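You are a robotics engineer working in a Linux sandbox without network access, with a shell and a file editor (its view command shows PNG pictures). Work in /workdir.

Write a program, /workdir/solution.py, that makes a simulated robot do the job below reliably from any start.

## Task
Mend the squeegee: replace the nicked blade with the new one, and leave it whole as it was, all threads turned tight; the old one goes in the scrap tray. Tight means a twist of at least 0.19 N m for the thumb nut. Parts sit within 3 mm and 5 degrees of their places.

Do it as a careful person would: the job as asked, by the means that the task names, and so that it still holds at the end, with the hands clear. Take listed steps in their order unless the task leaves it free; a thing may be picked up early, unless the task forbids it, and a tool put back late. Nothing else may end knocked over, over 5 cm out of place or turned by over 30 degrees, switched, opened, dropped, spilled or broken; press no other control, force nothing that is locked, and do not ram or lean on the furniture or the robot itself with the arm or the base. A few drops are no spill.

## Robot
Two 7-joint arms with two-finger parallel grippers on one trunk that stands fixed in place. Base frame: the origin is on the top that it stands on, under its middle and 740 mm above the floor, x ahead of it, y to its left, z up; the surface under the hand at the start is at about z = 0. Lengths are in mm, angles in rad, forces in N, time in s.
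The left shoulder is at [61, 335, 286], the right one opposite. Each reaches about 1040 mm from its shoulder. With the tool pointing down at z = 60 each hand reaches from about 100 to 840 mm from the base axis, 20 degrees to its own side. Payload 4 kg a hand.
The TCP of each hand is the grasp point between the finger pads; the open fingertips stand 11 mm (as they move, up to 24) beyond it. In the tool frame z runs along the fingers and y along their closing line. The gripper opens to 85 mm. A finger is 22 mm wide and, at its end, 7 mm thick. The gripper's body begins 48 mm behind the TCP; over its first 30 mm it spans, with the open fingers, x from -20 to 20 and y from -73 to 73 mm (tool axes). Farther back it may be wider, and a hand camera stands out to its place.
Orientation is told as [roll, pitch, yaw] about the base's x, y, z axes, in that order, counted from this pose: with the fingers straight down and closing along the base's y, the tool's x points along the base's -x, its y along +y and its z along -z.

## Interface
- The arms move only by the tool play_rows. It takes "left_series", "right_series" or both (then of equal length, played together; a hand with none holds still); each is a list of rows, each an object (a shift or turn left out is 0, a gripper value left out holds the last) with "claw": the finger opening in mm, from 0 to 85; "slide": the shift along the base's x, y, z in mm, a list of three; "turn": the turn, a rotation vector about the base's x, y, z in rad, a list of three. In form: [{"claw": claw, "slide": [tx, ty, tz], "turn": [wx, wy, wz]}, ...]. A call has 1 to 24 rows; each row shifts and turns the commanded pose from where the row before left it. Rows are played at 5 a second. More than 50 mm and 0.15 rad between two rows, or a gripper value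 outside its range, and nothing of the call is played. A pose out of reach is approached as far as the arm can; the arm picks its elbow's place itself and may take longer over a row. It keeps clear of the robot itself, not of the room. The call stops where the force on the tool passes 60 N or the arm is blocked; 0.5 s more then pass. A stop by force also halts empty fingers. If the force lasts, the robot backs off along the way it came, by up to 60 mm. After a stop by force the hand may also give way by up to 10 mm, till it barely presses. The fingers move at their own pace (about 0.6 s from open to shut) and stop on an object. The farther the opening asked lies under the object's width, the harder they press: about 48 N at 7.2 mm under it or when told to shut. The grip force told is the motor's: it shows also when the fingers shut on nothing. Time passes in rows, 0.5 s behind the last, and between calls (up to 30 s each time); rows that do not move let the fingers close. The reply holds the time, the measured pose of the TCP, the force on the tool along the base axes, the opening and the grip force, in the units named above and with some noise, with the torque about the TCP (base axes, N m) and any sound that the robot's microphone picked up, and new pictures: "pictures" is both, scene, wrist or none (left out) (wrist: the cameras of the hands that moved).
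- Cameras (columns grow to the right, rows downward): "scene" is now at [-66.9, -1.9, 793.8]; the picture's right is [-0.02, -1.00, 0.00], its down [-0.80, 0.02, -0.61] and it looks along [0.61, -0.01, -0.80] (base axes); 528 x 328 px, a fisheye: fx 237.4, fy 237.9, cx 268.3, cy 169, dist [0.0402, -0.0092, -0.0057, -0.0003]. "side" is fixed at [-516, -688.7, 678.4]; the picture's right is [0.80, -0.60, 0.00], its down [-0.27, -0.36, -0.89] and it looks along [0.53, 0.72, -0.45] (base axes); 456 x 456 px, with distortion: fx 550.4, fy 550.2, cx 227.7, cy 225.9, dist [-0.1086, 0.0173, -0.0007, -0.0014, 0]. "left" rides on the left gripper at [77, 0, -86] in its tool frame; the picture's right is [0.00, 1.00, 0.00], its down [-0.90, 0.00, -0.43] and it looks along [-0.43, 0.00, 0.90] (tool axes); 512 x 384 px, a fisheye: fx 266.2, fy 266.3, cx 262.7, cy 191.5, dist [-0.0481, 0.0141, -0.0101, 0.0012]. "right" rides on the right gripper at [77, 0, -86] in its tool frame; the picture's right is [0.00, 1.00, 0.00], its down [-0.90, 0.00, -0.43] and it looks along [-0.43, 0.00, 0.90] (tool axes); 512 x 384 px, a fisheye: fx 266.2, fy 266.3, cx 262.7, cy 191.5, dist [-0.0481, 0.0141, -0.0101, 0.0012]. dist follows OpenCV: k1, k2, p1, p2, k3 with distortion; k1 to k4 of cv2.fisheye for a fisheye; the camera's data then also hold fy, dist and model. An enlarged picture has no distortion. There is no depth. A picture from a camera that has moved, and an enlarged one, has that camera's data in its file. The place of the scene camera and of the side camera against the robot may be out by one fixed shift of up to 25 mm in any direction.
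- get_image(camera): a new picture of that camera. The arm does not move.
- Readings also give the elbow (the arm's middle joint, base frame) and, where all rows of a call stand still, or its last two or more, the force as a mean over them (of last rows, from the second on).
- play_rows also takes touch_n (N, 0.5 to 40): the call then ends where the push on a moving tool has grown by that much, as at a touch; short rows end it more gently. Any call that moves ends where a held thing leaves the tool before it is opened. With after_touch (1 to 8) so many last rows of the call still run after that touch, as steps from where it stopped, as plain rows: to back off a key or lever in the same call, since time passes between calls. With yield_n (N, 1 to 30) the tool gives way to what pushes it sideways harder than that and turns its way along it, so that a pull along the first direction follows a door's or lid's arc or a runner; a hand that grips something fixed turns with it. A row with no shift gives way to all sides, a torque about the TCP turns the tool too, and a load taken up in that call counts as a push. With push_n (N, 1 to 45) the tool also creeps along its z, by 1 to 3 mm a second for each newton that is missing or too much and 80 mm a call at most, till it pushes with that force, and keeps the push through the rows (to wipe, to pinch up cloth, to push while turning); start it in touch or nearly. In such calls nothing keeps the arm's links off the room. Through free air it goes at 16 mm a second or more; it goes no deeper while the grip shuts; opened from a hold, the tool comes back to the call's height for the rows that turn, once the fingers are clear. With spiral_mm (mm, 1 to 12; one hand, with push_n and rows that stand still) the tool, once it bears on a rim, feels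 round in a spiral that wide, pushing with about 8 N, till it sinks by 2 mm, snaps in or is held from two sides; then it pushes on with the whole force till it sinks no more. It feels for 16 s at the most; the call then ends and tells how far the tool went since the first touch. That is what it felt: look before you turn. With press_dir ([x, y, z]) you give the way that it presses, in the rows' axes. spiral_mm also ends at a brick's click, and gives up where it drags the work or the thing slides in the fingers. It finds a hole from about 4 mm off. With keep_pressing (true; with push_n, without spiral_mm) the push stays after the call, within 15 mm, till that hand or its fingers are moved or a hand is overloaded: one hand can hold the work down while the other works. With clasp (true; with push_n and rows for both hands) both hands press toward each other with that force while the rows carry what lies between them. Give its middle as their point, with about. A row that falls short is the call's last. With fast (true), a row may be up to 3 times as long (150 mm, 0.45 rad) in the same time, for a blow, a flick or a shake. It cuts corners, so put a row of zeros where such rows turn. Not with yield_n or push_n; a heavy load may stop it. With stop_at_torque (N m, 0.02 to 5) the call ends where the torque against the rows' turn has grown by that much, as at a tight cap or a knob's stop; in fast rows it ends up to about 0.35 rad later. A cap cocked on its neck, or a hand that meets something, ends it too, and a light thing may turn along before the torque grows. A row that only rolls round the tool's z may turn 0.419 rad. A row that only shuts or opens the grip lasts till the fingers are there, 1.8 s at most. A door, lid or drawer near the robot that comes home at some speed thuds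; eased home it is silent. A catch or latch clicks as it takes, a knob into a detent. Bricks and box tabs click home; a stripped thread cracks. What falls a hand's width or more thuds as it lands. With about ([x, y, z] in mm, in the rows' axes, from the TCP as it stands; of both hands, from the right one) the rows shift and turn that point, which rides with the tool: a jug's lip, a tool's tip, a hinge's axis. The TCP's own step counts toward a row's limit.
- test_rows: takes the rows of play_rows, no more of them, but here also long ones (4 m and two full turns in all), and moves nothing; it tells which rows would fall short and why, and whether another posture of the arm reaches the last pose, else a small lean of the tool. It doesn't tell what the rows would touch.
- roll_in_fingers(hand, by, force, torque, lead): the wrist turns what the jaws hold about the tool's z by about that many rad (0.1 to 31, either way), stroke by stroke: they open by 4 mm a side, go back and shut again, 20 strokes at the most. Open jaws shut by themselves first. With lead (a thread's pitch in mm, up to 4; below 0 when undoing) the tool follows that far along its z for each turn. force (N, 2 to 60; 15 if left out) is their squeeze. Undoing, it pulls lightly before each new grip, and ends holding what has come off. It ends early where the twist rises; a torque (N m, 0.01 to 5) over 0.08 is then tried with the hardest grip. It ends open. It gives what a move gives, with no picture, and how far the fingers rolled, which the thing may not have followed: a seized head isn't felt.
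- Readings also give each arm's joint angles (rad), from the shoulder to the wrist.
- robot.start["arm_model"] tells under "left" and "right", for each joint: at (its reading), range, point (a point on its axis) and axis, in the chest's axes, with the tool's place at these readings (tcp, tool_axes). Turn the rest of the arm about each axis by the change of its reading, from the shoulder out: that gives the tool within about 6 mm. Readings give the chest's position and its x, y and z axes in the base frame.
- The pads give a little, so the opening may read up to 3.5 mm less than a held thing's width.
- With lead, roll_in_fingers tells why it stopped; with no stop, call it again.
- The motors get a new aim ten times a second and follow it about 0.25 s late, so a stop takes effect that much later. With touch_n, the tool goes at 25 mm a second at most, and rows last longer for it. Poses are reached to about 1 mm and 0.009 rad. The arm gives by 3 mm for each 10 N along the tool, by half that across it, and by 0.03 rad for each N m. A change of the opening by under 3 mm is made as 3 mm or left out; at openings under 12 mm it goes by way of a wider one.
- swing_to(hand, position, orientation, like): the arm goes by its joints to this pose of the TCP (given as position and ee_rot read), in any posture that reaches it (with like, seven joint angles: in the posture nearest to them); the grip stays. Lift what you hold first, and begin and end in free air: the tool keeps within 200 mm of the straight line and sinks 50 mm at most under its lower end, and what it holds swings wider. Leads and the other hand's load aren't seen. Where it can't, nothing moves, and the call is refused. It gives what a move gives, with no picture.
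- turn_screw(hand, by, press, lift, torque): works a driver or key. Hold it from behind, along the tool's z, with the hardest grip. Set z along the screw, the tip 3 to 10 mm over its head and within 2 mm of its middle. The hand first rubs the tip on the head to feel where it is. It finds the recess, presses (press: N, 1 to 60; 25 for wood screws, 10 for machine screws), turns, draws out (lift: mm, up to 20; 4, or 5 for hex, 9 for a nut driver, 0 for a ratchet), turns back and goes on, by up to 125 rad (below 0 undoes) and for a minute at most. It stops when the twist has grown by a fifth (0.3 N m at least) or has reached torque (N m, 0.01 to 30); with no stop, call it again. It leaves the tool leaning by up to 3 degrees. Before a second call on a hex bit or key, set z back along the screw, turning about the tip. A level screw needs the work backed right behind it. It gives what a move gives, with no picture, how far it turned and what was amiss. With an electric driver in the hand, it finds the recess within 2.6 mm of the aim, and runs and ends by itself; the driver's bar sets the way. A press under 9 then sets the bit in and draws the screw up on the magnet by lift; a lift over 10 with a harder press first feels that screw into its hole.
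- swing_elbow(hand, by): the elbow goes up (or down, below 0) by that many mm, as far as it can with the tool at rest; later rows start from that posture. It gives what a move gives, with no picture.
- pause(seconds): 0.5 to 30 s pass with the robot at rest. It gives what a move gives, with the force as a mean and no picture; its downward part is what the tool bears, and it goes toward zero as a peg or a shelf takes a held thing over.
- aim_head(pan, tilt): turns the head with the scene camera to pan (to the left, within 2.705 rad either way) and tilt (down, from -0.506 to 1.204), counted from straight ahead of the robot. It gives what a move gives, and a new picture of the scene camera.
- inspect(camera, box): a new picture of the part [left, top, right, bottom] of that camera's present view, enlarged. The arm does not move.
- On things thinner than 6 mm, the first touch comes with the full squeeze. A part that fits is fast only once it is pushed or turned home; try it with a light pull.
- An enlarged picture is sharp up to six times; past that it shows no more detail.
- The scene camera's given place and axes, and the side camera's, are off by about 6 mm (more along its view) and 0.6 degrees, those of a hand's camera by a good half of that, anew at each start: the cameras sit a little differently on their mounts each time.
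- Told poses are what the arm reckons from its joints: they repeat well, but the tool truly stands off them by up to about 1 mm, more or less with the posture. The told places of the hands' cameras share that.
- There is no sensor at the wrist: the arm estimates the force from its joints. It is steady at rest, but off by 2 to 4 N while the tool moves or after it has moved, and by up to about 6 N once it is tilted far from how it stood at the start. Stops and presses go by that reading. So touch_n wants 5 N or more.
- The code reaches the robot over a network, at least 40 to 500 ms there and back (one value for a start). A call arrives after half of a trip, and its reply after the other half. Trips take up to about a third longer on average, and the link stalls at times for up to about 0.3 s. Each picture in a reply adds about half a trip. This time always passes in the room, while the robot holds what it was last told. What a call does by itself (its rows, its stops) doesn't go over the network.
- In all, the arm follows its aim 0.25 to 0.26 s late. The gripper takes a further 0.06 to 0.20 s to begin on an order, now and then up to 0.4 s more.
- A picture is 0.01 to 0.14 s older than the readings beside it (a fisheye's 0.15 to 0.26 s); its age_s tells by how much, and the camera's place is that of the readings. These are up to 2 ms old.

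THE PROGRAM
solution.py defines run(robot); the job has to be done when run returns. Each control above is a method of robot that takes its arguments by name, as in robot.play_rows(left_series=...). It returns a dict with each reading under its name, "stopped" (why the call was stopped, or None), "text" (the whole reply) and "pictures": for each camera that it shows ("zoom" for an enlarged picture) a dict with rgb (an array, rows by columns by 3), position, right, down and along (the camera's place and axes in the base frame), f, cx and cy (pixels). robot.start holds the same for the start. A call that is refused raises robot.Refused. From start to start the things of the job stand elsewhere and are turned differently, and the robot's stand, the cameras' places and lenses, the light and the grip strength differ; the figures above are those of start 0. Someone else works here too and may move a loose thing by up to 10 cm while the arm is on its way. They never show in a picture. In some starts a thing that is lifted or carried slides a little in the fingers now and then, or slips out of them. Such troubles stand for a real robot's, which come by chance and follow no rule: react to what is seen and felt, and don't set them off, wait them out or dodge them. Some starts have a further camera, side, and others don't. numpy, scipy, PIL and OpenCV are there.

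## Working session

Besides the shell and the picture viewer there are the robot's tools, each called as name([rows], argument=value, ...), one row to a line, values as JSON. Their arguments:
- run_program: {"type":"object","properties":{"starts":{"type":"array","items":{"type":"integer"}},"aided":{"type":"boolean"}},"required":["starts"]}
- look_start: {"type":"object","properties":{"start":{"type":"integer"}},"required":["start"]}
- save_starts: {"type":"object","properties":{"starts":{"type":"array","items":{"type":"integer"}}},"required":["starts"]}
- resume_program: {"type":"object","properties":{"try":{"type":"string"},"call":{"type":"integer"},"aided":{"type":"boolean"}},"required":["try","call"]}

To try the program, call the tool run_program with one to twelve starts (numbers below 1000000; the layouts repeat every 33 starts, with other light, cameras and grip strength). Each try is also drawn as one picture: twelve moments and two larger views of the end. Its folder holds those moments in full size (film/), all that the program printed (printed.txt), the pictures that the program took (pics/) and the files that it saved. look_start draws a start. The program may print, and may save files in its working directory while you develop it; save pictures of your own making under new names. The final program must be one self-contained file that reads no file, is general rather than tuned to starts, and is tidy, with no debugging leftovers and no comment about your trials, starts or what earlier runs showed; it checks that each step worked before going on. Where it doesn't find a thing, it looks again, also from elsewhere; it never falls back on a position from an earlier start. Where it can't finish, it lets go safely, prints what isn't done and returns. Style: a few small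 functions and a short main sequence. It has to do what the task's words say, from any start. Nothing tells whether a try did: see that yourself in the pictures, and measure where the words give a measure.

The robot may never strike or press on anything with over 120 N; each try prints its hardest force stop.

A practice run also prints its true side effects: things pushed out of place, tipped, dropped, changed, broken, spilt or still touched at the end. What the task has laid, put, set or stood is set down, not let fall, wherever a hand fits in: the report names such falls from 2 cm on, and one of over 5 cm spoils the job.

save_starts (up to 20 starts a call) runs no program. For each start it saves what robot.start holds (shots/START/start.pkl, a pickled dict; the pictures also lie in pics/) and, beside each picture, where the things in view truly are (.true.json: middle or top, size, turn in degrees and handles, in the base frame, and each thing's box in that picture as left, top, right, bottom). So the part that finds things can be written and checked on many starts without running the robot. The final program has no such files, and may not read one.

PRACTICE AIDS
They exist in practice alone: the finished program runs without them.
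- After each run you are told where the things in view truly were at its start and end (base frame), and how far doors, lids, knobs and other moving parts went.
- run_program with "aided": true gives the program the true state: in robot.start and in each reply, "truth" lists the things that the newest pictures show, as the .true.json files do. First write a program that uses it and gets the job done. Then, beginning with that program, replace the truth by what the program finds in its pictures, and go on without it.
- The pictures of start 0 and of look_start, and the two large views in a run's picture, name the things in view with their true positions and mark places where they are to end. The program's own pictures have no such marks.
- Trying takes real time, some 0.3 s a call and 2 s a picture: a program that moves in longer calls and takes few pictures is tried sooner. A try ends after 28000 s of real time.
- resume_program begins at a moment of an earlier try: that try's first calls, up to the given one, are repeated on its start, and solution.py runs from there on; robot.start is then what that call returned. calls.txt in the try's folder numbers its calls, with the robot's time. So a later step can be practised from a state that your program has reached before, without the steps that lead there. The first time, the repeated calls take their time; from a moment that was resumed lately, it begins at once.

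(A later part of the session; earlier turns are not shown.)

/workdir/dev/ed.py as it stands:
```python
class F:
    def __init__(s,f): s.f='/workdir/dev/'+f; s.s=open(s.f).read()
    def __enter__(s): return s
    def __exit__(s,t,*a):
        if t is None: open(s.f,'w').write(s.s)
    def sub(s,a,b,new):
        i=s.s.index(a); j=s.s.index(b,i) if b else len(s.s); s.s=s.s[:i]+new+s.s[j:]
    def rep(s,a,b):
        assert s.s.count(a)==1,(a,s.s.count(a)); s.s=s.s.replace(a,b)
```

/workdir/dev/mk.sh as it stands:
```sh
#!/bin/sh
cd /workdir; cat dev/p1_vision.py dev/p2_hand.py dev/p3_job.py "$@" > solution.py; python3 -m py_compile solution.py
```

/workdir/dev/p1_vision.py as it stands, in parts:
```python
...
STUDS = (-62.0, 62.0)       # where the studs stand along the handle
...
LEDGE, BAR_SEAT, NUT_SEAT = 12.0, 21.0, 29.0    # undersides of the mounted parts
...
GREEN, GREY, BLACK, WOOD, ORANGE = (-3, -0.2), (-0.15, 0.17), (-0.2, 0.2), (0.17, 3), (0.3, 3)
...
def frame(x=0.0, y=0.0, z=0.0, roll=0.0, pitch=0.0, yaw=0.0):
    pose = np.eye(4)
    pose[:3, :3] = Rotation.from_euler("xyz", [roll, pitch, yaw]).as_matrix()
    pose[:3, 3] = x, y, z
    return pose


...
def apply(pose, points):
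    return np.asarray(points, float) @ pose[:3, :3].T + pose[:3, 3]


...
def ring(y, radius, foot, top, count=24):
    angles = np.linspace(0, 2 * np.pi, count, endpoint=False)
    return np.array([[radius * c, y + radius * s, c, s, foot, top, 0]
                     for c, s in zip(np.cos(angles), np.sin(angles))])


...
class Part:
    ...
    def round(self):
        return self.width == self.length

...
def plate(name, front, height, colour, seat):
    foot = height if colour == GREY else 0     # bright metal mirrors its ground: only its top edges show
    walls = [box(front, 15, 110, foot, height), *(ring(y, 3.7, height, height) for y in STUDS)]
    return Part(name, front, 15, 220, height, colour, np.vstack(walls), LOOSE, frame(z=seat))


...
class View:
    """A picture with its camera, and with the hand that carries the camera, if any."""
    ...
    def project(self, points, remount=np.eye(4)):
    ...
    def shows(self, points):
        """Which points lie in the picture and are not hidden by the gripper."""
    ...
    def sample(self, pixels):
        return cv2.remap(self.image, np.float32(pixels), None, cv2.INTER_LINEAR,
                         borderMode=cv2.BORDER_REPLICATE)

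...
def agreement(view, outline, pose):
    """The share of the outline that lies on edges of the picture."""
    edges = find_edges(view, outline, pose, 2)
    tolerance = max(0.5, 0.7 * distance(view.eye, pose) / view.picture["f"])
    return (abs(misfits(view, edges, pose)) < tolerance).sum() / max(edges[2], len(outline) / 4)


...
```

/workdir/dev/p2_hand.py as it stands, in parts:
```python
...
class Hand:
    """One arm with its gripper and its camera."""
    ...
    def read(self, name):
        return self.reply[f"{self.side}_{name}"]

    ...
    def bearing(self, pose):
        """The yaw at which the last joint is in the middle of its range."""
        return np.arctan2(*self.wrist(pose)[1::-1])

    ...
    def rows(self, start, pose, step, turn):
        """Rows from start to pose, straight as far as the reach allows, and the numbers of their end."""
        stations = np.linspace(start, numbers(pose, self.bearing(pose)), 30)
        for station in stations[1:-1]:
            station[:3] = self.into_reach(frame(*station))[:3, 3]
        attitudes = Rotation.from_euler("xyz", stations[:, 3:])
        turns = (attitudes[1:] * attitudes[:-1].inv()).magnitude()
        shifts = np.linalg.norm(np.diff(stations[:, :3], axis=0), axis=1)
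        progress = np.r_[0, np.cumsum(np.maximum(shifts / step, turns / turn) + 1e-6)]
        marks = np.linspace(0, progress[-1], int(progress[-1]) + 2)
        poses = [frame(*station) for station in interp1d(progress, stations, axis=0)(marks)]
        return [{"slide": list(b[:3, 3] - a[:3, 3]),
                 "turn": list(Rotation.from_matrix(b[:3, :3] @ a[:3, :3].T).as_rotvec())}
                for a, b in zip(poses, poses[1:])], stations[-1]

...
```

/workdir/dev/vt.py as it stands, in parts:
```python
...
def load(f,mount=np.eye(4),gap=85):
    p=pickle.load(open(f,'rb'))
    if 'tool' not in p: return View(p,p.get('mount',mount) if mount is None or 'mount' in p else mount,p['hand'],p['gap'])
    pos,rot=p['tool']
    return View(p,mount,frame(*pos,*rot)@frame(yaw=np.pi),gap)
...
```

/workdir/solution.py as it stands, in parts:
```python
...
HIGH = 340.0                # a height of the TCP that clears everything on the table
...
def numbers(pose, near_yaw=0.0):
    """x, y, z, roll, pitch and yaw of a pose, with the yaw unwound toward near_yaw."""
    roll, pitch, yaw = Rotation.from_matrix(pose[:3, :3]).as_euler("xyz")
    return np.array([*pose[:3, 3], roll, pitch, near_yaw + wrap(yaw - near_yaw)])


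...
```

View /workdir/runs/085_start219/film.png

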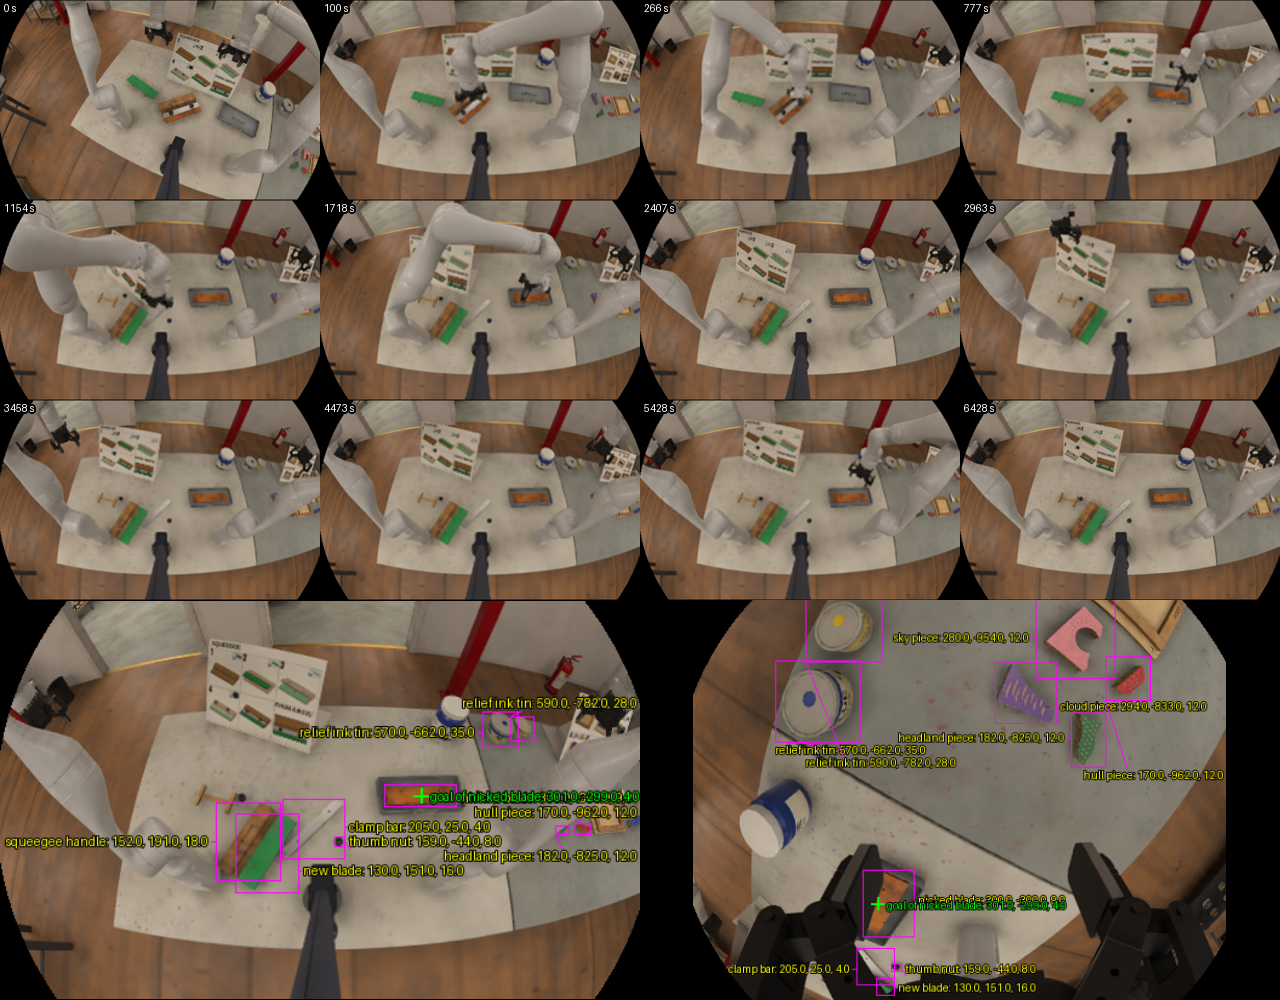

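```bash
cd /workdir/runs; ../dev/lg 085_start219 200 545 'measure clamp|spot.*clamp|TROUBLE|>> (grasp|release|mount|search|set_aside|recover)|TRUE.*(handle|clamp)|fit v' 210 | cut -c1-210 | head -90
```

```text
201 fit v037 [195.3 96.6 45.6 0 0 43.8] -> ([195.3 96.2 45.6 0 0 43.8],0.85)
201 fit v037 [238.4 50.3 0 0 0 43.8] -> ([238.9 51.5 0.3 0.2 -0 43.9],0.94)
203 >> release right
218 measure clamp bar [238.6 51.8 21 0 0 44] None -> (0.92,[238.5 51.9 20.5 -0.1 -0 43.9])
218 >> set_aside clamp bar
219 >> grasp right clamp bar [0 0 24.8 0 0 90]
222 fit v042 [238.5 51.9 20.5 0 0 43.9] -> ([238.7 51.6 20.5 0 0 43.9],0.88)
225 TRUE clamp bar 238,52,25 y44 t0
226 TRUE clamp bar 238,51,51 y44 t0
227 TRUE clamp bar 389,-275,50 y7 t0
228 TRUE clamp bar 446,-397,49 y-8 t0
229 TRUE clamp bar 446,-397,4 y-8 t0
229 >> release right
264 >> grasp left nicked blade [-13 2.9 22.6 0 -8.6 -90]
270 fit v049 [238.5 51.2 12.4 0 0 43.8] -> ([238.4 51.3 12.4 0 0 43.8],0.86)
276 >> release left
299 >> mount new blade
316 >> grasp right new blade [-13 -2.9 22.6 0 -8.6 90]
319 fit v058 [305.1 327.7 12.1 0 0 -15.1] -> ([305.2 327.8 12.1 0 0 -15.2],0.98)
326 fit v059 [208.9 23.2 45.5 0.2 0.1 43.8] -> ([208.7 22.7 45.7 0.1 0.1 43.8],0.98)
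326 fit v059 [238.1 51.1 0 0 0 43.8] -> ([239.4 51.6 0 0 0 43.7],0.83)
328 >> release right
331 >> mount new blade
337 >> mount clamp bar
347 measure clamp bar [446.1 -397.5 -0.2 -0.1 -0.2 -7.5] None -> (0.97,[446.4 -397.1 -0.3 0 -0.2 -7.6])
358 >> grasp right clamp bar [0 0 24.8 0 0 90]
365 fit v066 [446.4 -397.1 -0.3 0 0 -7.6] -> ([446.7 -397.7 -0.3 0 0 -7.7],0.82)
366 TRUE clamp bar 495,-326,4 y-9 t0
367 !!! TROUBLE grasp something is in the fingers' way at the clamp bar
367 >> recover 
374 >> mount clamp bar
374 >> search_clamp bar
383 spot (v067,v068) clamp bar [238.3 52. ] 210 2 -> ((0.45,[374.4 -143.5 28 0 0 64]),(0.43,[385 -158.9 13 0 0 70]),(0.39,[391 -157.5 0 0 0 72])) (2.8s)
383 spot (v067,v068) clamp bar [238.3 52. ] 210 2 -> ((0.34,[101 -107.4 13 0 0 -44]),(0.32,[355.6 -141 28 0 0 64]),(0.30,[80.4 -85.1 0 0 0 -64]),(0.28,[326.3 -142 13 0 0 -90])) (3.6s)
393 measure clamp bar [446.7 -397.7 -0.3 0 0 -7.7] None -> (0.00,[456.3 -409.4 65.7 57.7 35.7 30.7])
399 spot (v071,v072) clamp bar (446.73,-397.66) 250.00 -> ((1.00,[497.5 -324 0 0 0 -8]),(0.89,[502.1 -327.2 13 0 0 -8]),(0.77,[499.3 -329.3 13 0 0 -8]),(0.58,[504.9 -326.7 28 0 0 -10])) (3.3s)
405 measure clamp bar [497.5 -324 0 0 0 -8] None -> (1.01,[495.1 -325.8 -0.1 0.1 -0 -8.7])
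416 >> grasp right clamp bar [0 35 24.8 0 0 90]
423 fit v077 [495.1 -325.8 -0.1 0 0 -8.7] -> ([495.1 -326.4 -0.1 0 0 -8.8],0.90)
427 TRUE clamp bar 495,-326,51 y-9 t0
428 TRUE handle 161,177,18 y60 t0; new blade 139,137,16 y60 t0; clamp bar 281,-65,52 y30 t2; nut 324,212,8 y-11 t0; nut 159,-44,8 y-71 t0; nicked blade 300,-300,9 y2 t0; leaflet 420,157,133 y-39 t0; scrap tray 
429 TRUE handle 152,188,18 y59 t0; new blade 128,149,16 y59 t0; clamp bar 208,25,52 y43 t2; nut 316,220,8 y-5 t0; leaflet 337,246,161 y-39 t43
431 fit v078 [208.2 24.7 46.6 0.1 -0.1 43.2] -> ([208.8 24.8 48.1 -0.9 -0.1 43.1],0.86)
431 fit v078 [238.5 52.1 0 0 0 43.8] -> ([240.7 50.6 0 0 0 44.2],0.14)
431 !!! TROUBLE sight_studs the handle is not where it should be
431 >> recover 
432 TRUE new blade 128,150,16 y59 t0; clamp bar 208,25,55 y43 t2; leaflet 338,246,161 y-40 t42
433 TRUE clamp bar 208,25,51 y43 t2; leaflet 339,245,161 y-40 t42
434 TRUE handle 151,189,18 y59 t0; new blade 127,150,16 y59 t0; clamp bar 207,26,49 y43 t2; nut 315,221,8 y-5 t0; leaflet 339,246,161 y-40 t42
435 TRUE handle 150,189,18 y59 t0; new blade 126,151,16 y59 t0; clamp bar 208,25,37 y43 t2; leaflet 339,248,161 y-40 t43
435 >> release right
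436 TRUE clamp bar 205,25,4 y46 t0; leaflet 340,247,161 y-40 t42
444 >> mount clamp bar
454 measure clamp bar [208.6 24.6 33.1 -0.1 -0.3 43.1] None -> (0.00,[202.1 21.9 17.2 18.2 40.5 55.1])
460 spot (v081,v082) clamp bar (208.58,24.63) 250.00 -> ((0.44,[215.1 13.7 28 0 0 42]),(0.37,[424.5 157.7 13 0 0 -68]),(0.36,[198.3 6.8 13 0 0 46]),(0.32,[416.1 160.8 0 0 0 -66])) (3.2s)
466 measure clamp bar [215.1 13.7 28 0 0 42] None -> (0.00,[204.9 25.1 -0.5 0.1 1.4 45.8])
472 measure clamp bar [198.3 6.8 13 0 0 46] None -> (0.00,[188.6 4.6 18.6 0.1 75.4 45.9])
478 spot (v087) clamp bar (280.00,0.00) 720 4.00 -> ((0.78,[191.7 35.2 13 0 0 46]),(0.77,[195.9 38.1 0 0 0 48]),(0.68,[186 35.1 28 0 0 46]),(0.68,[191.7 35.2 13 0 0 46])) (5.0s)
487 spot (v088,v089) clamp bar (191.69,35.23) 250.00 -> ((0.48,[341 124.8 28 0 0 -38]),(0.40,[358.5 145.8 13 0 0 -36]),(0.40,[402.3 206 13 0 0 -18]),(0.37,[400.7 209.2 0 0 0 -18])) (3.3s)
496 measure clamp bar [341 124.8 28 0 0 -38] None -> (0.27,[340.5 123.8 37 3.4 0.1 -40])
502 measure clamp bar [358.5 145.8 13 0 0 -36] None -> (0.00,[360.2 122.3 138.3 86.8 46.2 36.1])
508 spot (v094,v095) clamp bar (180.00,0.00) 250.00 -> ((0.45,[212.5 12.5 28 0 0 42]),(0.43,[262.3 -244.9 13 0 0 4]),(0.41,[254.3 -237.9 0 0 0 4]),(0.39,[237.5 -245 13 0 0 0])) (3.1s)
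514 measure clamp bar [212.5 12.5 28 0 0 42] None -> (0.00,[205 25.3 -0.6 0.1 -0.2 45.8])
520 measure clamp bar [262.3 -244.9 13 0 0 4] None -> (0.00,[253.5 -244.3 15.3 0.2 28.4 2.5])
526 measure clamp bar [254.3 -237.9 0 0 0 4] None -> (0.00,[252.9 -236.9 15.8 -0.7 29.3 2.2])
532 measure clamp bar [237.5 -245 13 0 0 0] None -> (0.00,[233.7 -251.2 43.5 -0.5 78.7 1.9])
538 spot (v104,v105) clamp bar (360.00,0.00) 250.00 -> ((0.44,[265.5 102.4 28 0 0 -38]),(0.43,[343.7 -250.7 13 0 0 2]),(0.42,[258.4 -243.7 13 0 0 2]),(0.36,[248.1 -234 0 0 0 2])) (3.2s)
539 TRUE handle 147,187,18 y57 t0; new blade 121,149,16 y57 t0; leaflet 434,171,133 y-40 t0
539 !!! TROUBLE measure the left hand did not get there: stopped in row 6 (left hand): the force on the tool passed its limit at 74 N (the readings are from after the stop); the commanded pose is now the measur
539 >> recover 
545 >> mount clamp bar
545 >> search_clamp bar
```

```bash
cd /workdir; cat dev/p1_vision.py
```

```text
"""Mend a screen-printing squeegee: swap its nicked blade for the new one.

Lengths are in mm and angles in rad; a pose is a 4 x 4 matrix in the base frame.
A part's frame lies in its underside, midway between its two holes, with y along
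its length and x toward the back of the handle. A hand's frame lies at the TCP,
with z up toward the wrist, y along the closing line and x toward its camera.
"""
from contextlib import suppress
from copy import copy
from dataclasses import dataclass, field, replace
from itertools import product

import cv2
import numpy as np
from scipy.interpolate import interp1d
from scipy.optimize import least_squares
from scipy.spatial.transform import Rotation

STUDS = (-62.0, 62.0)       # where the studs stand along the handle
HANDLE_BODY = 39.0          # where the thick part of the handle begins, behind the studs
GROOVE = 20.0               # where a bar lies that has fallen between that part and the blade
LEDGE, BAR_SEAT, NUT_SEAT = 12.0, 21.0, 29.0    # undersides of the mounted parts
THREAD = 6.0                # engaged length; the pitch is 1 mm
NUT_HEAD = 10.5             # from the end of a nut's collar to the middle of its knurled head
TRAY_FLOOR = 4.0
TRUNK = 50.0                # the radius of the robot's middle column
SHOULDER = (61.0, 335.0, 286.0)     # the left one
PLAIN_POSTURE = [-1.0, 0.4, 0.0, 1.2, 0.0, 1.5, 0.0]    # the joints of either arm at rest
CARRY = 46.0                # the height of a carried part's underside
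TURNING = 57.0              # the height of the TCP while it turns a nut
HIGH = 340.0                # a height of the TCP that clears everything on the table
TIGHT = 0.24                # N m, as the mean of five noisy readings; the job asks for 0.19
LEANS = (0, -0.15, 0.15, -0.3, 0.3, -0.45, 0.42, -0.6)     # of a hand about its closing line
COARSE = (12, 8, 5, 3, 1.5)                                 # how far edges are sought in the rounds of a fit
MIDDLE, CELL = (280.0, 0.0), 4.0                            # of the map of the table
# Colours, as ranges of log(red / green).
GREEN, GREY, BLACK, WOOD, ORANGE = (-3, -0.2), (-0.15, 0.17), (-0.2, 0.2), (0.17, 3), (0.3, 3)
# The freedoms of a fitted pose: x, y, z, roll, pitch, yaw.
FLAT, UPRIGHT, GRIPPED, LOOSE = (1, 1, 0, 0, 0, 1), (1, 1, 1, 0, 0, 0), (1, 1, 1, 1, 0, 1), (1, 1, 1, 1, 1, 1)


class Trouble(Exception):
    """A step did not work out."""


# ---------------------------------------------------------------- geometry

def frame(x=0.0, y=0.0, z=0.0, roll=0.0, pitch=0.0, yaw=0.0):
    pose = np.eye(4)
    pose[:3, :3] = Rotation.from_euler("xyz", [roll, pitch, yaw]).as_matrix()
    pose[:3, 3] = x, y, z
    return pose


def wrap(angle):
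    return (angle + np.pi) % (2 * np.pi) - np.pi


def numbers(pose, near_yaw=0.0):
    """x, y, z, roll, pitch and yaw of a pose, with the yaw unwound toward near_yaw."""
    roll, pitch, yaw = Rotation.from_matrix(pose[:3, :3]).as_euler("xyz")
    return np.array([*pose[:3, 3], roll, pitch, near_yaw + wrap(yaw - near_yaw)])


def apply(pose, points):
    return np.asarray(points, float) @ pose[:3, :3].T + pose[:3, 3]


def relative(origin, pose):
    return np.linalg.inv(origin) @ pose


def level(pose, z):
    """The pose laid flat at height z."""
    return frame(*pose[:2, 3], z, yaw=numbers(pose)[5])


def raised(pose, by):
    return frame(z=by) @ pose


def kept_off(pose, point, radius):
    """The pose shifted level so that it is no nearer than that to a point of the table."""
    outward = pose[:2, 3] - point
    return frame(*unit(outward) * max(0, radius - np.hypot(*outward))) @ pose


def distance(pose, other):
    return np.linalg.norm(pose[:3, 3] - other[:3, 3])


def first(items):
    return items[0]


def unit(vectors):
    return vectors / (np.linalg.norm(vectors, axis=-1, keepdims=True) + 1e-12)


# ---------------------------------------------------------------- the parts
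# An outline samples upright walls: x, y, outward normal, foot z, top z, edge radius.

def wall(start, end, foot, top, radius=0.0):
    along = np.subtract(end, start)
    points = np.linspace(start, end, int(np.hypot(*along) / 6) + 12)[1:-1]
    return np.array([[*p, *unit(along[::-1] * [1, -1]), foot, top, radius] for p in points])


def box(front, back, half, foot, top):
    corners = [(front, -half), (back, -half), (back, half), (front, half)]
    return np.vstack([wall(corners[i - 1], corners[i], foot, top) for i in range(4)])


def ring(y, radius, foot, top, count=24):
    angles = np.linspace(0, 2 * np.pi, count, endpoint=False)
    return np.array([[radius * c, y + radius * s, c, s, foot, top, 0]
                     for c, s in zip(np.cos(angles), np.sin(angles))])


@dataclass(eq=False)
class Part:
    name: str
    front: float
    back: float
    length: float
    height: float
    colour: tuple
    walls: np.ndarray
    free: tuple
    seat: np.ndarray = None     # its place on the handle
    pose: np.ndarray = None     # where it was last seen or put
    load: list = field(default_factory=list)    # what is mounted on it, from the bottom up

    @property
    def width(self):
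        return self.back - self.front

    @property
    def round(self):
        return self.width == self.length

    @property
    def narrow(self):
        """Whether it is a plate that may lean steeply on something."""
        return self.free == LOOSE and self.width < 40

    @property
    def middle(self):
        return frame((self.front + self.back) / 2)

    @property
    def half_turn(self):
        return frame(self.front + self.back, yaw=np.pi)

    @property
    def steep(self):
        """By how much it leans more steeply than a hand will set right in one go."""
        pitch = np.arctan2(-self.pose[2, 0], self.pose[2, 2])
        return pitch - np.clip(pitch, -0.45, 0.45 if pitch < 2 else 1.27)

    @property
    def righted(self):
        """The pose of a box round it which leans that much less; this box is what a hand carries."""
        depth = self.width * abs(np.sin(self.steep)) + self.height * abs(np.cos(self.steep))
        tilt = frame(z=self.height / 2, pitch=-self.steep) @ frame(z=-depth / 2)
        return self.pose @ self.middle @ tilt @ np.linalg.inv(self.middle)

    @property
    def face(self):
        """The uppermost plate of its load, or the part itself."""
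        return [self, *(part for part in self.load if not part.round)][-1]

    @property
    def outline(self):
        outline = self.walls
        for part in self.load:
            x, y, z = part.seat[:3, 3]
            uncovered = ~part.covers(outline[:, :2] - (x, y), 1)
            outline = np.vstack([outline[uncovered], part.walls + (x, y, 0, 0, z, z, 0)])
        return outline

    def corners(self, pose):
        """The corners of its underside at a pose."""
        return apply(pose, [*product((self.front, self.back), (-self.length / 2, self.length / 2), [0])])

    def aloft(self, pose):
        """The pose raised to the carrying height, or a little if it is there already."""
        return raised(pose, max(CARRY - self.corners(pose)[:, 2].min(), 3))

    def covers(self, points, margin):
        """Which points, given in the part's frame, lie over or under it."""
        x, y = points[..., 0], points[..., 1]
        return (x > self.front - margin) & (x < self.back + margin) & (abs(y) < self.length / 2 + margin)

    def holds(self, points):
        """Which such points lie in it or under it."""
        return self.covers(points, 0) & (points[..., 2] < self.height - 4)


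def plate(name, front, height, colour, seat):
    foot = height if colour == GREY else 0     # bright metal mirrors its ground: only its top edges show
    walls = [box(front, 15, 110, foot, height), *(ring(y, 3.7, height, height) for y in STUDS)]
    return Part(name, front, 15, 220, height, colour, np.vstack(walls), LOOSE, frame(z=seat))


def thumb_nut(name, stud):
    return Part(name, -13, 13, 26, 15, BLACK, ring(0, 12.7, 5.9, 15.1, 97), UPRIGHT, frame(0, stud, NUT_SEAT))


def wooden_handle():
    walls = [wall((70.5, -104), (70.5, 104), 16.8, 16.8, 15.5), wall((-19.2, 110), (-19.2, -110), 1, 11),
             wall((42, -110.4), (72, -110.4), 2, 29), wall((72, 110.4), (42, 110.4), 2, 29),
             wall((-19, -110.4), (15, -110.4), 1, 11), wall((15, 110.4), (-19, 110.4), 1, 11),
             *(ring(y, 2.6, LEDGE, 36.5) for y in STUDS)]
    return Part("handle", -19, 85, 220, 15, WOOD, np.vstack(walls), FLAT)


def scrap_tray():
    return Part("scrap tray", -55, 55, 264, 30, GREY, box(-54.5, 54.5, 132, 30, 30), FLAT)


# ---------------------------------------------------------------- seeing

class View:
    """A picture with its camera, and with the hand that carries the camera, if any."""

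    def __init__(self, picture, mount=np.eye(4), hand=None, gap=0.0):
        self.picture, self.mount, self.hand, self.gap = picture, mount, hand, gap
        self.screens = []       # parts that hide what is under them
        self.fisheye = picture.get("model") == "fisheye"
        self.blur = 0.7 if self.fisheye else 1.5
        self.image = np.log(cv2.GaussianBlur(np.float32(picture["rgb"]), (0, 0), self.blur) + 20)

    @property
    def eye(self):
        told = np.column_stack([self.picture[name] for name in ("right", "down", "along", "position")])
        return np.vstack([told, (0, 0, 0, 1)]) @ self.mount

    def project(self, points, remount=np.eye(4)):
        camera = self.picture
        x, y, z = np.moveaxis(apply(np.linalg.inv(self.eye @ remount), points), -1, 0)
        scale = 1 / np.maximum(z, 1)
        if self.fisheye:
            off_axis = np.hypot(x, y) + 1e-9
            angle = np.arctan2(off_axis, z).clip(max=1.5)
            scale = angle * np.polyval([*camera["dist"][::-1], 1], angle ** 2) / off_axis
        return np.stack([camera["cx"] + camera["f"] * x * scale,
                         camera["cy"] + camera.get("fy", camera["f"]) * y * scale], -1)

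    def shows(self, points):
        """Which points lie in the picture and are not hidden by the gripper."""
        pixels = self.project(points)
        shown = ((pixels > 2) & (pixels < np.array(self.image.shape[1::-1]) - 3)).all(-1)
        shown &= unit(points - self.eye[:3, 3]) @ self.eye[:3, 2] > 0.5
        for screen in self.screens:
            eye, spots = (apply(np.linalg.inv(screen.pose), each) for each in (self.eye[:3, 3], points))
            for z in (0, screen.height):
                crossings = eye + (spots - eye) * (z - eye[2]) / (spots - eye)[..., 2:]
                shown &= ~screen.covers(crossings, 1.5) | (spots[..., 2] > z + 2)
        if self.hand is None:
            return shown
        eye = relative(self.hand, self.eye)[:3, 3]
        rays = apply(np.linalg.inv(self.hand), points) - eye
        for face in (12, -12):
            share = (face - eye[0]) / np.minimum(rays[..., 0], -1e-6)
            y, z = abs(eye[1] + share * rays[..., 1]), eye[2] + share * rays[..., 2]
            finger = (y > self.gap / 2 - 1) & (z > -25) & ((y < self.gap / 2 + 14) | (z > 5))
            shown &= ~((share < 1) & (finger | (z > 44)))
        return shown

    def sample(self, pixels):
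        return cv2.remap(self.image, np.float32(pixels), None, cv2.INTER_LINEAR,
                         borderMode=cv2.BORDER_REPLICATE)

    def from_above(self, centre, half, z, cell):
        """The plane at height z as a map (axis 0 is x): its points, colours and what of it is shown."""
        steps = np.arange(-(half // cell), half // cell + 1) * cell
        points = np.stack(np.meshgrid(centre[0] + steps, centre[1] + steps, z, indexing="ij"), -1)[:, :, 0]
        in_reach = (points[..., 0] > 50) & (points[..., 0] < 620)
        return points, self.sample(self.project(points)), self.shows(points) & in_reach


def silhouette(outline, eye):
    """Where the walls end as seen from eye: the points, and the ways along and outward at each."""
    facing = ((eye[:2] - outline[:, :2]) * outline[:, 2:4]).sum(1) > outline[:, 6]
    points = np.c_[outline[:, :2], np.where(facing == (eye[2] > outline[:, 4]), outline[:, 4], outline[:, 5])]
    along = outline[:, [3, 2, 2]] * (-1, 1, 0)
    outward = unit(np.cross(along, eye - points))
    return points + outward * outline[:, 6:], along, outward


def find_edges(view, outline, pose, reach):
    """Seek a clear edge within reach of each point of the outline that the view shows.

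    Gives the points that have one, the normals of the planes through those edges and the eye
    (in the camera's frame), and how many points are shown.
    """
    points, along, outward = silhouette(outline, relative(pose, view.eye)[:3, 3])
    shown = view.shows(apply(pose, points))
    offsets = np.arange(-reach, reach + 0.01, 0.05)
    pixels = view.project(apply(pose, points[:, None] + outward[:, None] * offsets[:, None]))
    profiles = cv2.GaussianBlur(np.exp(view.sample(pixels)), (9, 1), 2)
    slopes = np.gradient(profiles, axis=1) / profiles.mean((1, 2), keepdims=True)
    contrast = np.linalg.norm(slopes - 0.5 * slopes.mean(-1, keepdims=True), axis=-1)
    contrast *= view.blur / (np.linalg.norm(np.gradient(pixels, axis=1), axis=-1) + 1e-6)
    peaks = (contrast >= cv2.dilate(contrast, np.ones((1, 3)))) & (contrast > 0.012)
    best = (contrast * peaks * np.exp(-(offsets / reach) ** 2)).argmax(1)
    to_camera = relative(view.eye, pose)
    rays = apply(to_camera, points + outward * offsets[best, None])
    normals = unit(np.cross(along @ to_camera[:3, :3].T, rays))
    found = shown & peaks.any(1)
    return points[found], normals[found], shown.sum()


def misfits(view, edges, pose, remount=np.eye(4)):
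    points, normals, _ = edges
    return (apply(relative(view.eye @ remount, pose), points) * normals).sum(1)


def agreement(view, outline, pose):
    """The share of the outline that lies on edges of the picture."""
    edges = find_edges(view, outline, pose, 2)
    tolerance = max(0.5, 0.7 * distance(view.eye, pose) / view.picture["f"])
    return (abs(misfits(view, edges, pose)) < tolerance).sum() / max(edges[2], len(outline) / 4)


def fit(views, outline, pose, free=FLAT, reaches=(6, 3, 1.5), calibrate=False):
    """Fit an outline to the views: its pose and its agreement. With calibrate, correct their mounts too."""
    scale = np.tile([1, 1, 1, 0.01, 0.01, 0.01], 2) * np.r_[free, [calibrate] * 6]

    def residuals(change, soft):
        shift, remount = (frame(*half) for half in (change * scale).reshape(2, 6))
        gaps = np.concatenate([misfits(*pair, pose @ shift, remount) for pair in pairs])
        return np.r_[change / 20, soft * np.sign(gaps) * np.sqrt(np.log1p((gaps / soft) ** 2))]

    for reach in reaches:
        pairs = [(view, find_edges(view, outline, pose, reach)) for view in views]
        change = least_squares(residuals, np.zeros(12), args=(reach / 5,), xtol=1e-3).x * scale
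        pose = pose @ frame(*change[:6])
        for view in views:
            view.mount = view.mount @ frame(*change[6:])
    return pose, np.mean([agreement(view, outline, pose) for view in views])


def shows_hole(view, pose):
    """Whether the view shows the dark spot of a hole at this pose."""
    circles = apply(pose, [ring(0, radius, 0, 0)[:, [0, 1, 4]] for radius in (2, 7)])
    inside, outside = view.sample(view.project(circles)).mean(-1)
    return view.shows(circles).all() and inside.mean() < np.percentile(outside, 20) - 0.15


def fit_with_mount(views, part, guess):
    """Fit a part on the table along with the mount of a new camera: the agreement, the pose and the mount."""
    fits = []
    for way in (guess, guess @ part.face.half_turn):
        fresh = [copy(view) for view in views]
        rough, _ = fit(fresh, part.outline, way, FLAT, (25, 25, 16))
        pose, agreed = fit(fresh, part.outline, rough, FLAT, COARSE, calibrate=True)
        possible = abs(numbers(fresh[0].mount)[3:]).max() < 0.035
        fits.append((agreed * possible, pose, fresh[0].mount))
    return max(fits, key=first)


def fit_oblong(views, part, guess):
    """The same with a known mount, for a part that may lie either way round and may lean.

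    Any pair of long edges looks like a narrow plate, so that has to show one of its holes as well.
    """
    fits = []
    for free in {tuple(np.minimum(part.free, GRIPPED)), part.free}:
        lean = frame(z=part.height, pitch=0.55 * (free == LOOSE and part.narrow)) @ frame(z=-part.height)
        for way in (guess, guess @ part.face.half_turn):
            pose, agreed = fit(views, part.outline, way @ lean, free, COARSE)
            plain = 0.02 * pose[:3, 0] @ part.pose[:3, 0] - 0.12 * (free == LOOSE)
            pierced = any(shows_hole(view, pose @ frame(0, y, part.height)) for view, y in product(views, STUDS))
            possible = pose[2, 2] > 0.55 and part.corners(pose)[:, 2].min() > -9 and (pierced or not part.narrow)
            fits.append(((agreed + plain) * possible, pose, views[0].mount))
    return max(fits, key=first)


def lying(pose, pitch, yaw):
    """A nut's pose, given this pitch and yaw about the middle of its head."""
    return frame(*apply(pose, (0, 0, NUT_HEAD)), pitch=pitch, yaw=yaw) @ frame(z=-NUT_HEAD)


def collar_score(view, pose):
    """How much of a black collar the view shows where a nut at this pose has it; middling if it is hidden."""
    if unit(relative(pose, view.eye)[:3, 3])[2] > 0.4:
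        return 0.37
    circles = [ring(0, 5.5, z, z)[:, [0, 1, 4]] for z in (1, NUT_HEAD)]
    collar, head = view.sample(view.project(apply(pose, circles))).mean((1, 2))
    return agreement(view, ring(0, 7, 0, 0, 48), pose) - max(0, collar - head - 0.4)


def fit_nut(views, nut, guess):
    """The same for a nut. It may have fallen over, but it takes more than two views to tell a tilt."""
    def fit_from(start, reaches, pitch=0.0, yaw=numbers(guess)[5]):
        pose, agreed = fit(views, nut.outline, lying(start, pitch, yaw), LOOSE if pitch else UPRIGHT, reaches)
        return agreed - 0.12 * (pitch > 0), pose, views[0].mount

    best, tilts = fit_from(guess, COARSE), [(), *product((0.8, 1.5), np.arange(7) * 0.9)]
    for reaches in (COARSE, COARSE[2:], (3, 3, 1.5)):
        if best[0] < 0.89 and len(views) > 2:
            best = max(best, *(fit_from(best[1], reaches, *tilt) for tilt in tilts), key=first)
    return best


def way_up(views, pose, heading):
    """A nut's pose with its collar where the views show it, tilted about its y; upside down it gets the heading."""
    flipped = pose @ frame(z=2 * NUT_HEAD, pitch=np.pi)
    on_stud = pose[2, 2] > 0.98 and pose[2, 3] > NUT_SEAT - 2
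    if not on_stud and sum(collar_score(view, flipped) - collar_score(view, pose) for view in views) > 0:
        pose = flipped
    x, y, z = pose[:3, 2]
    if abs(z) < 0.98:
        return lying(pose, np.arccos(z), np.arctan2(y, x))
    return lying(pose, 0, numbers(pose)[5]) if z > 0 else lying(pose, 3.14, heading)


def confirm(view, part, free=FLAT):
    """Refine the pose of a part that should be about where it is thought to be."""
    pose, agreed = fit([view], part.outline, part.pose, np.minimum(part.free, free))
    if agreed < (0.35 if part.round else 0.5):      # a black nut may merge with its shadow
        raise Trouble(f"the {part.name} is not where it should be")
    part.pose = pose


def tint(image, colour):
    redness = image[..., 0] - image[..., 1]
    return (redness > colour[0]) & (redness < colour[1])


def around(light, radius):
    """The light on a circle round each cell of a map, the darkest first."""
    steps = np.round(ring(0, radius, 0, 0, 12)[:, :2]).astype(int)
    return np.sort([np.roll(light, step, (0, 1)) for step in steps], axis=0)


def oblong_scores(view, part, centre, half, z, cell):
    """For each yaw, a map turned by it of how well an oblong part fits there, by edges, colour and holes."""
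    _, image, shown = view.from_above(centre, half, z + part.height, cell)
    shown = cv2.erode(np.uint8(shown), np.ones((3, 3)))
    slopes = np.stack(np.gradient(image, axis=(0, 1)), -1) * shown[..., None, None]
    tinted, light = np.float32(tint(image, part.colour) * shown), image.mean(-1)
    dots = cv2.dilate(8 * (around(light, 8 / cell)[0] - light) * shown, np.ones((3, 3))).clip(0, 1)
    wide, long, mid = round(part.width / 2 / cell), round(part.length / 2 / cell), len(image) // 2
    for yaw in np.radians(np.arange(-90, 90, 2.0)):
        axes = frame(yaw=yaw)[:2, :2]
        across, along = np.moveaxis(np.linalg.norm(slopes @ np.float32(axes), axis=2), -1, 0)
        turn = cv2.getRotationMatrix2D((mid, mid), -np.degrees(yaw), 1)
        layers = cv2.warpAffine(cv2.merge([across - along, along - across, tinted, dots]), turn, tinted.shape)
        edges = layers[..., :2].clip(0)
        edges = cv2.dilate(edges / (edges + 0.06), np.ones((2, 2)))
        sides, ends = cv2.blur(edges[..., 0], (2 * long, 1)), cv2.blur(edges[..., 1], (1, 2 * wide))
        score = np.roll(sides, wide, 0) * np.roll(sides, -wide, 0)
        score *= (np.roll(ends, long, 1) + np.roll(ends, -long, 1)) / 2
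        holes = np.minimum(*(np.roll(layers[..., 3], round(y / cell), 1) for y in STUDS)) * part.narrow
        yield yaw, np.cbrt(score) * cv2.blur(layers[..., 2], (2 * long - 1, 2 * wide - 1)) * (1 + 0.7 * holes)


def disc_scores(view, part, centre, half, z, cell):
    """The same for a black round part, for which one yaw is enough."""
    points, image, shown = view.from_above(centre, half, z + 0.7 * part.height, cell)
    light = cv2.GaussianBlur(image.max(-1), (0, 0), 0.8) * shown
    darker = around(light, (part.width / 2 + 7) / cell)[2] - around(light, (part.width / 2 - 4) / cell)[-2]
    score = np.tanh(2 * darker) * cv2.erode(np.uint8(shown & tint(image, part.colour)), np.ones((5, 5)))
    yield 0.0, score * (1 - np.linalg.norm(points[..., :2] - centre, axis=-1) / 700)


def spot(views, part, centre, half, cell=2.5):
    """The likeliest places of a part around centre, the best first: scores and poses, either way round.

    All views have to agree, which rules out what is well above the table, such as a printed picture.
    """
    face, scores, found = part.face, disc_scores if part.round else oblong_scores, []
    rise = face.seat[2, 3] if part.load else 0
    lies = [(z, face) for z in ((0,) if part.free == FLAT else (0, 13, 28))]
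    if part.narrow:
        lies.append((13, replace(part, back=part.back - part.width / 3)))
    for z, shape in lies:
        peaks = []
        for (yaw, score), *others in zip(*(scores(view, shape, centre, half, z + rise, cell) for view in views)):
            score = np.min([score, *(cv2.dilate(other, np.ones((5, 5))) for _, other in others)], axis=0)
            offset = (np.array(np.unravel_index(score.argmax(), score.shape)) - len(score) // 2) * cell
            peaks.append((score.max(), frame(*centre, z, yaw=yaw) @ frame(*offset) @ np.linalg.inv(face.middle)))
        found.append(max(peaks, key=first))
    return sorted(found, key=first, reverse=True)


def clutter(image):
    """Where a map of the table shows anything but its bare top."""
    slope = np.linalg.norm(np.gradient(image.mean(-1), axis=(0, 1)), axis=0)
    quarter = len(image) * 3 // 8
    unlike = image - np.median(image[quarter:-quarter, quarter:-quarter], axis=(0, 1))
    marked = (slope > 0.035) | (np.ptp(unlike, axis=-1) > 0.15)
    patches = cv2.connectedComponents(np.uint8(marked))[1]
    return marked & (np.bincount(patches.ravel())[patches] > 8)
```

```bash
cd /workdir/runs/085_start219; cat > /tmp/h.py <<'EOF'
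import pickle,glob,sys,numpy as np,cv2
exec(open('/workdir/dev/p1_vision.py').read())
bar=plate("clamp bar", -15, 8, GREY, BAR_SEAT); ims=[]
for f in sorted(glob.glob('m*.pkl'))[:70]:
    m=pickle.load(open(f,'rb'))
    if m['part']!='clamp bar': continue
    p=m['result'][1]
    T=[t for t in m['truth'] or [] if t['name']=='clamp bar']
    if not T or np.hypot(*(p[:2,3]-T[0]['centre'][:2]))>3: continue
    V=[]
    for n in m['views']:
        d=pickle.load(open('v%03d.pkl'%n,'rb')); V.append(View(d,d['mount'],d['hand'],d['gap']))
    out=[]
    for v in V:
        for y in STUDS:
            c=apply(p@frame(0,y,8),[ring(0,r,0,0)[:,[0,1,4]] for r in (2,7)]); i,o=v.sample(v.project(c)).mean(-1)
            out.append('%d %.2f min %.2f sd %.2f'%(v.shows(c).all(),i.mean()-np.percentile(o,20),i.min()-np.percentile(o,20),o.std()))
    print(f,round(m['result'][0],2),[round(agreement(v,bar.outline,p),2) for v in V],out)
    if m['result'][0]==0 and len(ims)<2: ims+=[v.picture['rgb'] for v in V]
cv2.imwrite('/tmp/a.png',cv2.resize(np.hstack(ims)[...,::-1],None,fx=1.4,fy=1.4))
EOF
python3 /tmp/h.py; cd ..; ../dev/lg 085_start219 426 429 '' 330
```

```text
m040.pkl 0.92 [np.float64(0.93), np.float64(0.86)] ['1 -0.53 min -0.69 sd 0.04', '1 -0.61 min -0.73 sd 0.04', '1 -0.07 min -0.24 sd 0.07', '1 -0.33 min -0.73 sd 0.02']
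m062.pkl 0.97 [np.float64(0.93), np.float64(0.98)] ['1 -1.15 min -1.20 sd 0.04', '1 -0.85 min -0.98 sd 0.04', '1 -1.14 min -1.24 sd 0.00', '1 -1.16 min -1.29 sd 0.01']
m073.pkl 1.01 [np.float64(0.99), np.float64(0.99)] ['1 -1.27 min -1.43 sd 0.02', '1 -0.94 min -1.10 sd 0.05', '1 -1.28 min -1.37 sd 0.01', '1 -1.02 min -1.12 sd 0.04']
m083.pkl 0.0 [np.float64(0.94), np.float64(0.76)] ['1 -0.78 min -0.81 sd 0.05', '1 -1.20 min -1.56 sd 0.04', '1 -1.22 min -1.35 sd 0.05', '1 -1.30 min -1.58 sd 0.00']
m096.pkl 0.0 [np.float64(0.87), np.float64(0.81)] ['1 -0.93 min -1.06 sd 0.03', '1 -1.12 min -1.55 sd 0.06', '1 -1.27 min -1.35 sd 0.04', '1 -1.48 min -1.67 sd 0.01']
m108.pkl 0.0 [np.float64(0.87), np.float64(0.85)] ['1 -1.16 min -1.25 sd 0.03', '1 -1.17 min -1.30 sd 0.02', '1 -0.88 min -1.15 sd 0.03', '1 -1.06 min -1.13 sd 0.03']
m123.pkl 0.0 [np.float64(0.91), np.float64(0.9)] ['1 -1.21 min -1.36 sd 0.02', '1 -1.21 min -1.34 sd 0.01', '1 -0.80 min -1.07 sd 0.06', '1 -1.05 min -1.13 sd 0.02']
m133.pkl 0.0 [np.float64(0.86), np.float64(0.89)] ['1 -1.40 min -1.92 sd 0.02', '1 -1.12 min -1.24 sd 0.01', '1 -0.59 min -0.77 sd 0.05', '1 -0.92 min -1.02 sd 0.02']
m147.pkl 0.0 [np.float64(0.9), np.float64(0.75)] ['1 -1.34 min -1.57 sd 0.03', '1 -1.10 min -1.20 sd 0.04', '1 -1.15 min -1.21 sd 0.04', '1 -1.51 min -1.69 sd 0.02']
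m151.pkl 0.0 [np.float64(0.93), np.float64(0.76)] ['1 -0.91 min -1.04 sd 0.03', '1 -1.30 min -1.62 sd 0.04', '1 -1.18 min -1.28 sd 0.04', '1 -1.27 min -1.53 sd 0.01']
m162.pkl 0.0 [np.float64(0.91), np.float64(0.79)] ['1 -1.04 min -1.19 sd 0.03', '1 -1.09 min -1.23 sd 0.04', '1 -1.09 min -1.20 sd 0.03', '1 -1.37 min -1.69 sd 0.01']
m172.pkl 0.0 [np.float64(0.91), np.float64(0.76)] ['1 -0.98 min -1.08 sd 0.02', '1 -0.97 min -1.04 sd 0.04', '1 -1.06 min -1.15 sd 0.03', '1 -1.45 min -1.72 sd 0.01']
426 . r 2 [500.8,-291.4,24.6] [-0.002,-0.002,-1.721] F [0.7,-0.9,1.2] Tz -0.02 gap 29.9 49.9 
426 >> lift_off clamp bar
427 . r 12 [501,-291.6,71.9] [0,0,-1.723] F [1.5,-0.9,-1.2] Tz -0.07 gap 29.9 49.2 
427 TRUE clamp bar 495,-326,51 y-9 t0
427 take clamp bar ([238.5 52.1 21 0 0 43.8]) -> [238.5 52.1 21 0 0 43.8] 
427 >> sight_studs clamp bar
428 . r 24 [263.1,-34.9,71.1] [-0.003,-0.004,-1.037] F [2,-2.3,-1.4] Tz -0.07 gap 29.9 49.8 
428 TRUE handle 161,177,18 y60 t0; new blade 139,137,16 y60 t0; clamp bar 281,-65,52 y30 t2; nut 324,212,8 y-11 t0; nut 159,-44,8 y-71 t0; nicked blade 300,-300,9 y2 t0; leaflet 420,157,133 y-39 t0; scrap tray 301,-299,15 y3 t0
429 . r 8 [184,50.7,71.6] [0.002,-0.003,-0.813] F [3.8,-3.3,0.3] Tz -0.09 gap 29.9 49.7 
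429 TRUE handle 152,188,18 y59 t0; new blade 128,149,16 y59 t0; clamp bar 208,25,52 y43 t2; nut 316,220,8 y-5 t0; leaflet 337,246,161 y-39 t43
```

View /tmp/a.png

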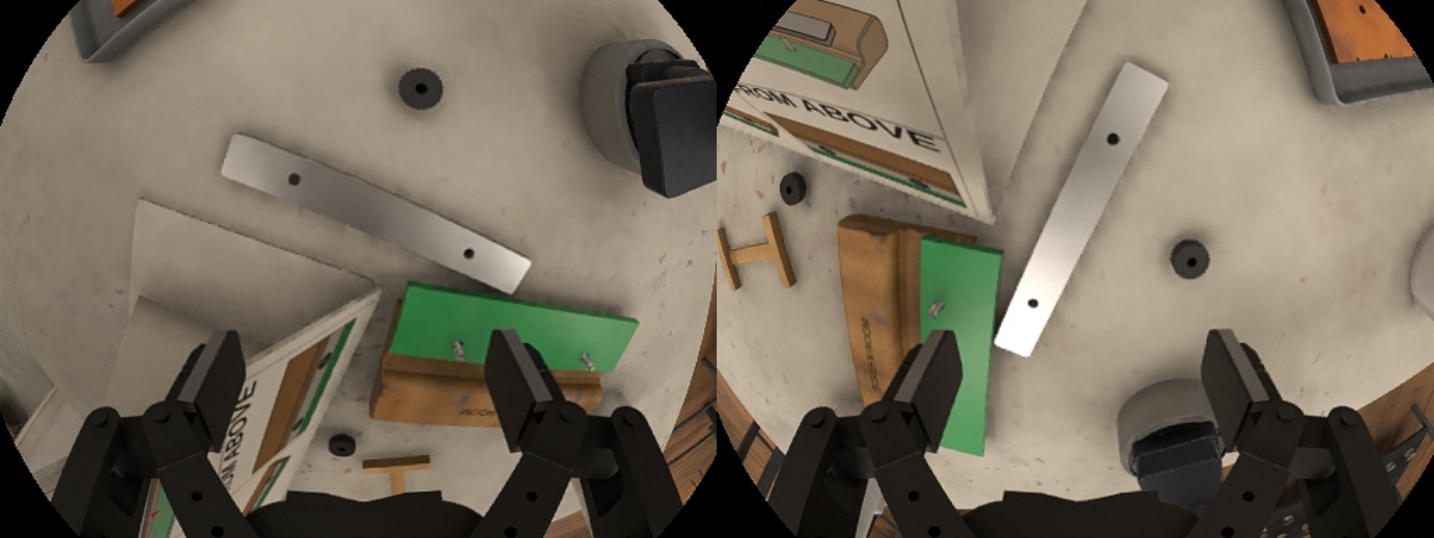

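```bash
cd /workdir/dev; python3 - <<'EOF'
from ed import F
with F('p2_hand.py') as f:
    f.rep('''straight as far as the reach allows, and the numbers of their end."""
        stations = np.linspace(start, numbers(pose, self.bearing(pose)), 30)
''','''straight as far as room and reach allow, and the numbers of their end."""
        stations = np.linspace(start, numbers(pose, self.bearing(pose)), 30)
        (x, y, z), (near, far) = stations.T[:3], sorted(stations[[0, -1]], key=first)
        if np.ptp(y) > 200 and z.max() < HIGH - 50:     # go sideways well before the tall things at the back
            stations[:, 0] = np.minimum(x, np.maximum(far[0] - 5 * abs(y - far[1]), max(near[0], 300)))
''')
EOF
./mk.sh; cd /workdir; awk 'length>118' solution.py; cat > /tmp/r.py <<'EOF'
import pickle
exec(open('/workdir/solution.py').read())
class R: start={'right_position':[501,-291.6,71.9],'right_ee_rot':[0,0,-1.723],'right_joint angles':[0]*7}
h=Hand(R,'right'); grip=frame(0,35,24.8,yaw=np.pi/2); bar=plate("clamp bar", -15, 8, GREY, BAR_SEAT)
goal=frame(208.2,24.7,46,yaw=.76)@grip
rows,_=h.rows(h.place,goal,15,.14); p=h.pose
for i,r in enumerate(rows):
    p[:3,3]+=r['slide']; p[:3,:3]=Rotation.from_rotvec(r['turn']).as_matrix()@p[:3,:3]
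    if i%4==0: print(p[:3,3].round(),'left end',apply(p@np.linalg.inv(grip),(15,110,0)).round())
print(len(rows),abs(p-goal).max())
m=pickle.load(open('/workdir/runs/085_start219/m083.pkl','rb')); print([(n,p[:3,3].round()) for n,p in m['screens']])
EOF
python3 /tmp/r.py
```

```text
[ 487. -289.   72.] left end [ 512. -217.   47.]
[ 429. -277.   72.] left end [ 452. -204.   47.]
[ 371. -266.   72.] left end [ 392. -192.   47.]
[ 314. -251.   72.] left end [ 332. -177.   47.]
[ 300. -201.   72.] left end [ 308. -125.   47.]
[ 300. -142.   71.] left end [296. -65.  47.]
[300. -83.  71.] left end [284.  -8.  46.]
[264. -37.  71.] left end [240.  36.  46.]
[224.   7.  71.] left end [191.  76.  46.]
[184.  50.  71.] left end [143. 115.  46.]
37 1.4432899320127035e-15
[('new blade', array([238.,  52.,  12.])), ('nicked blade', array([ 336., -301.,    4.])), ('first nut', array([159., -44.,   1.])), ('second nut', array([350., 180.,   0.]))]
```

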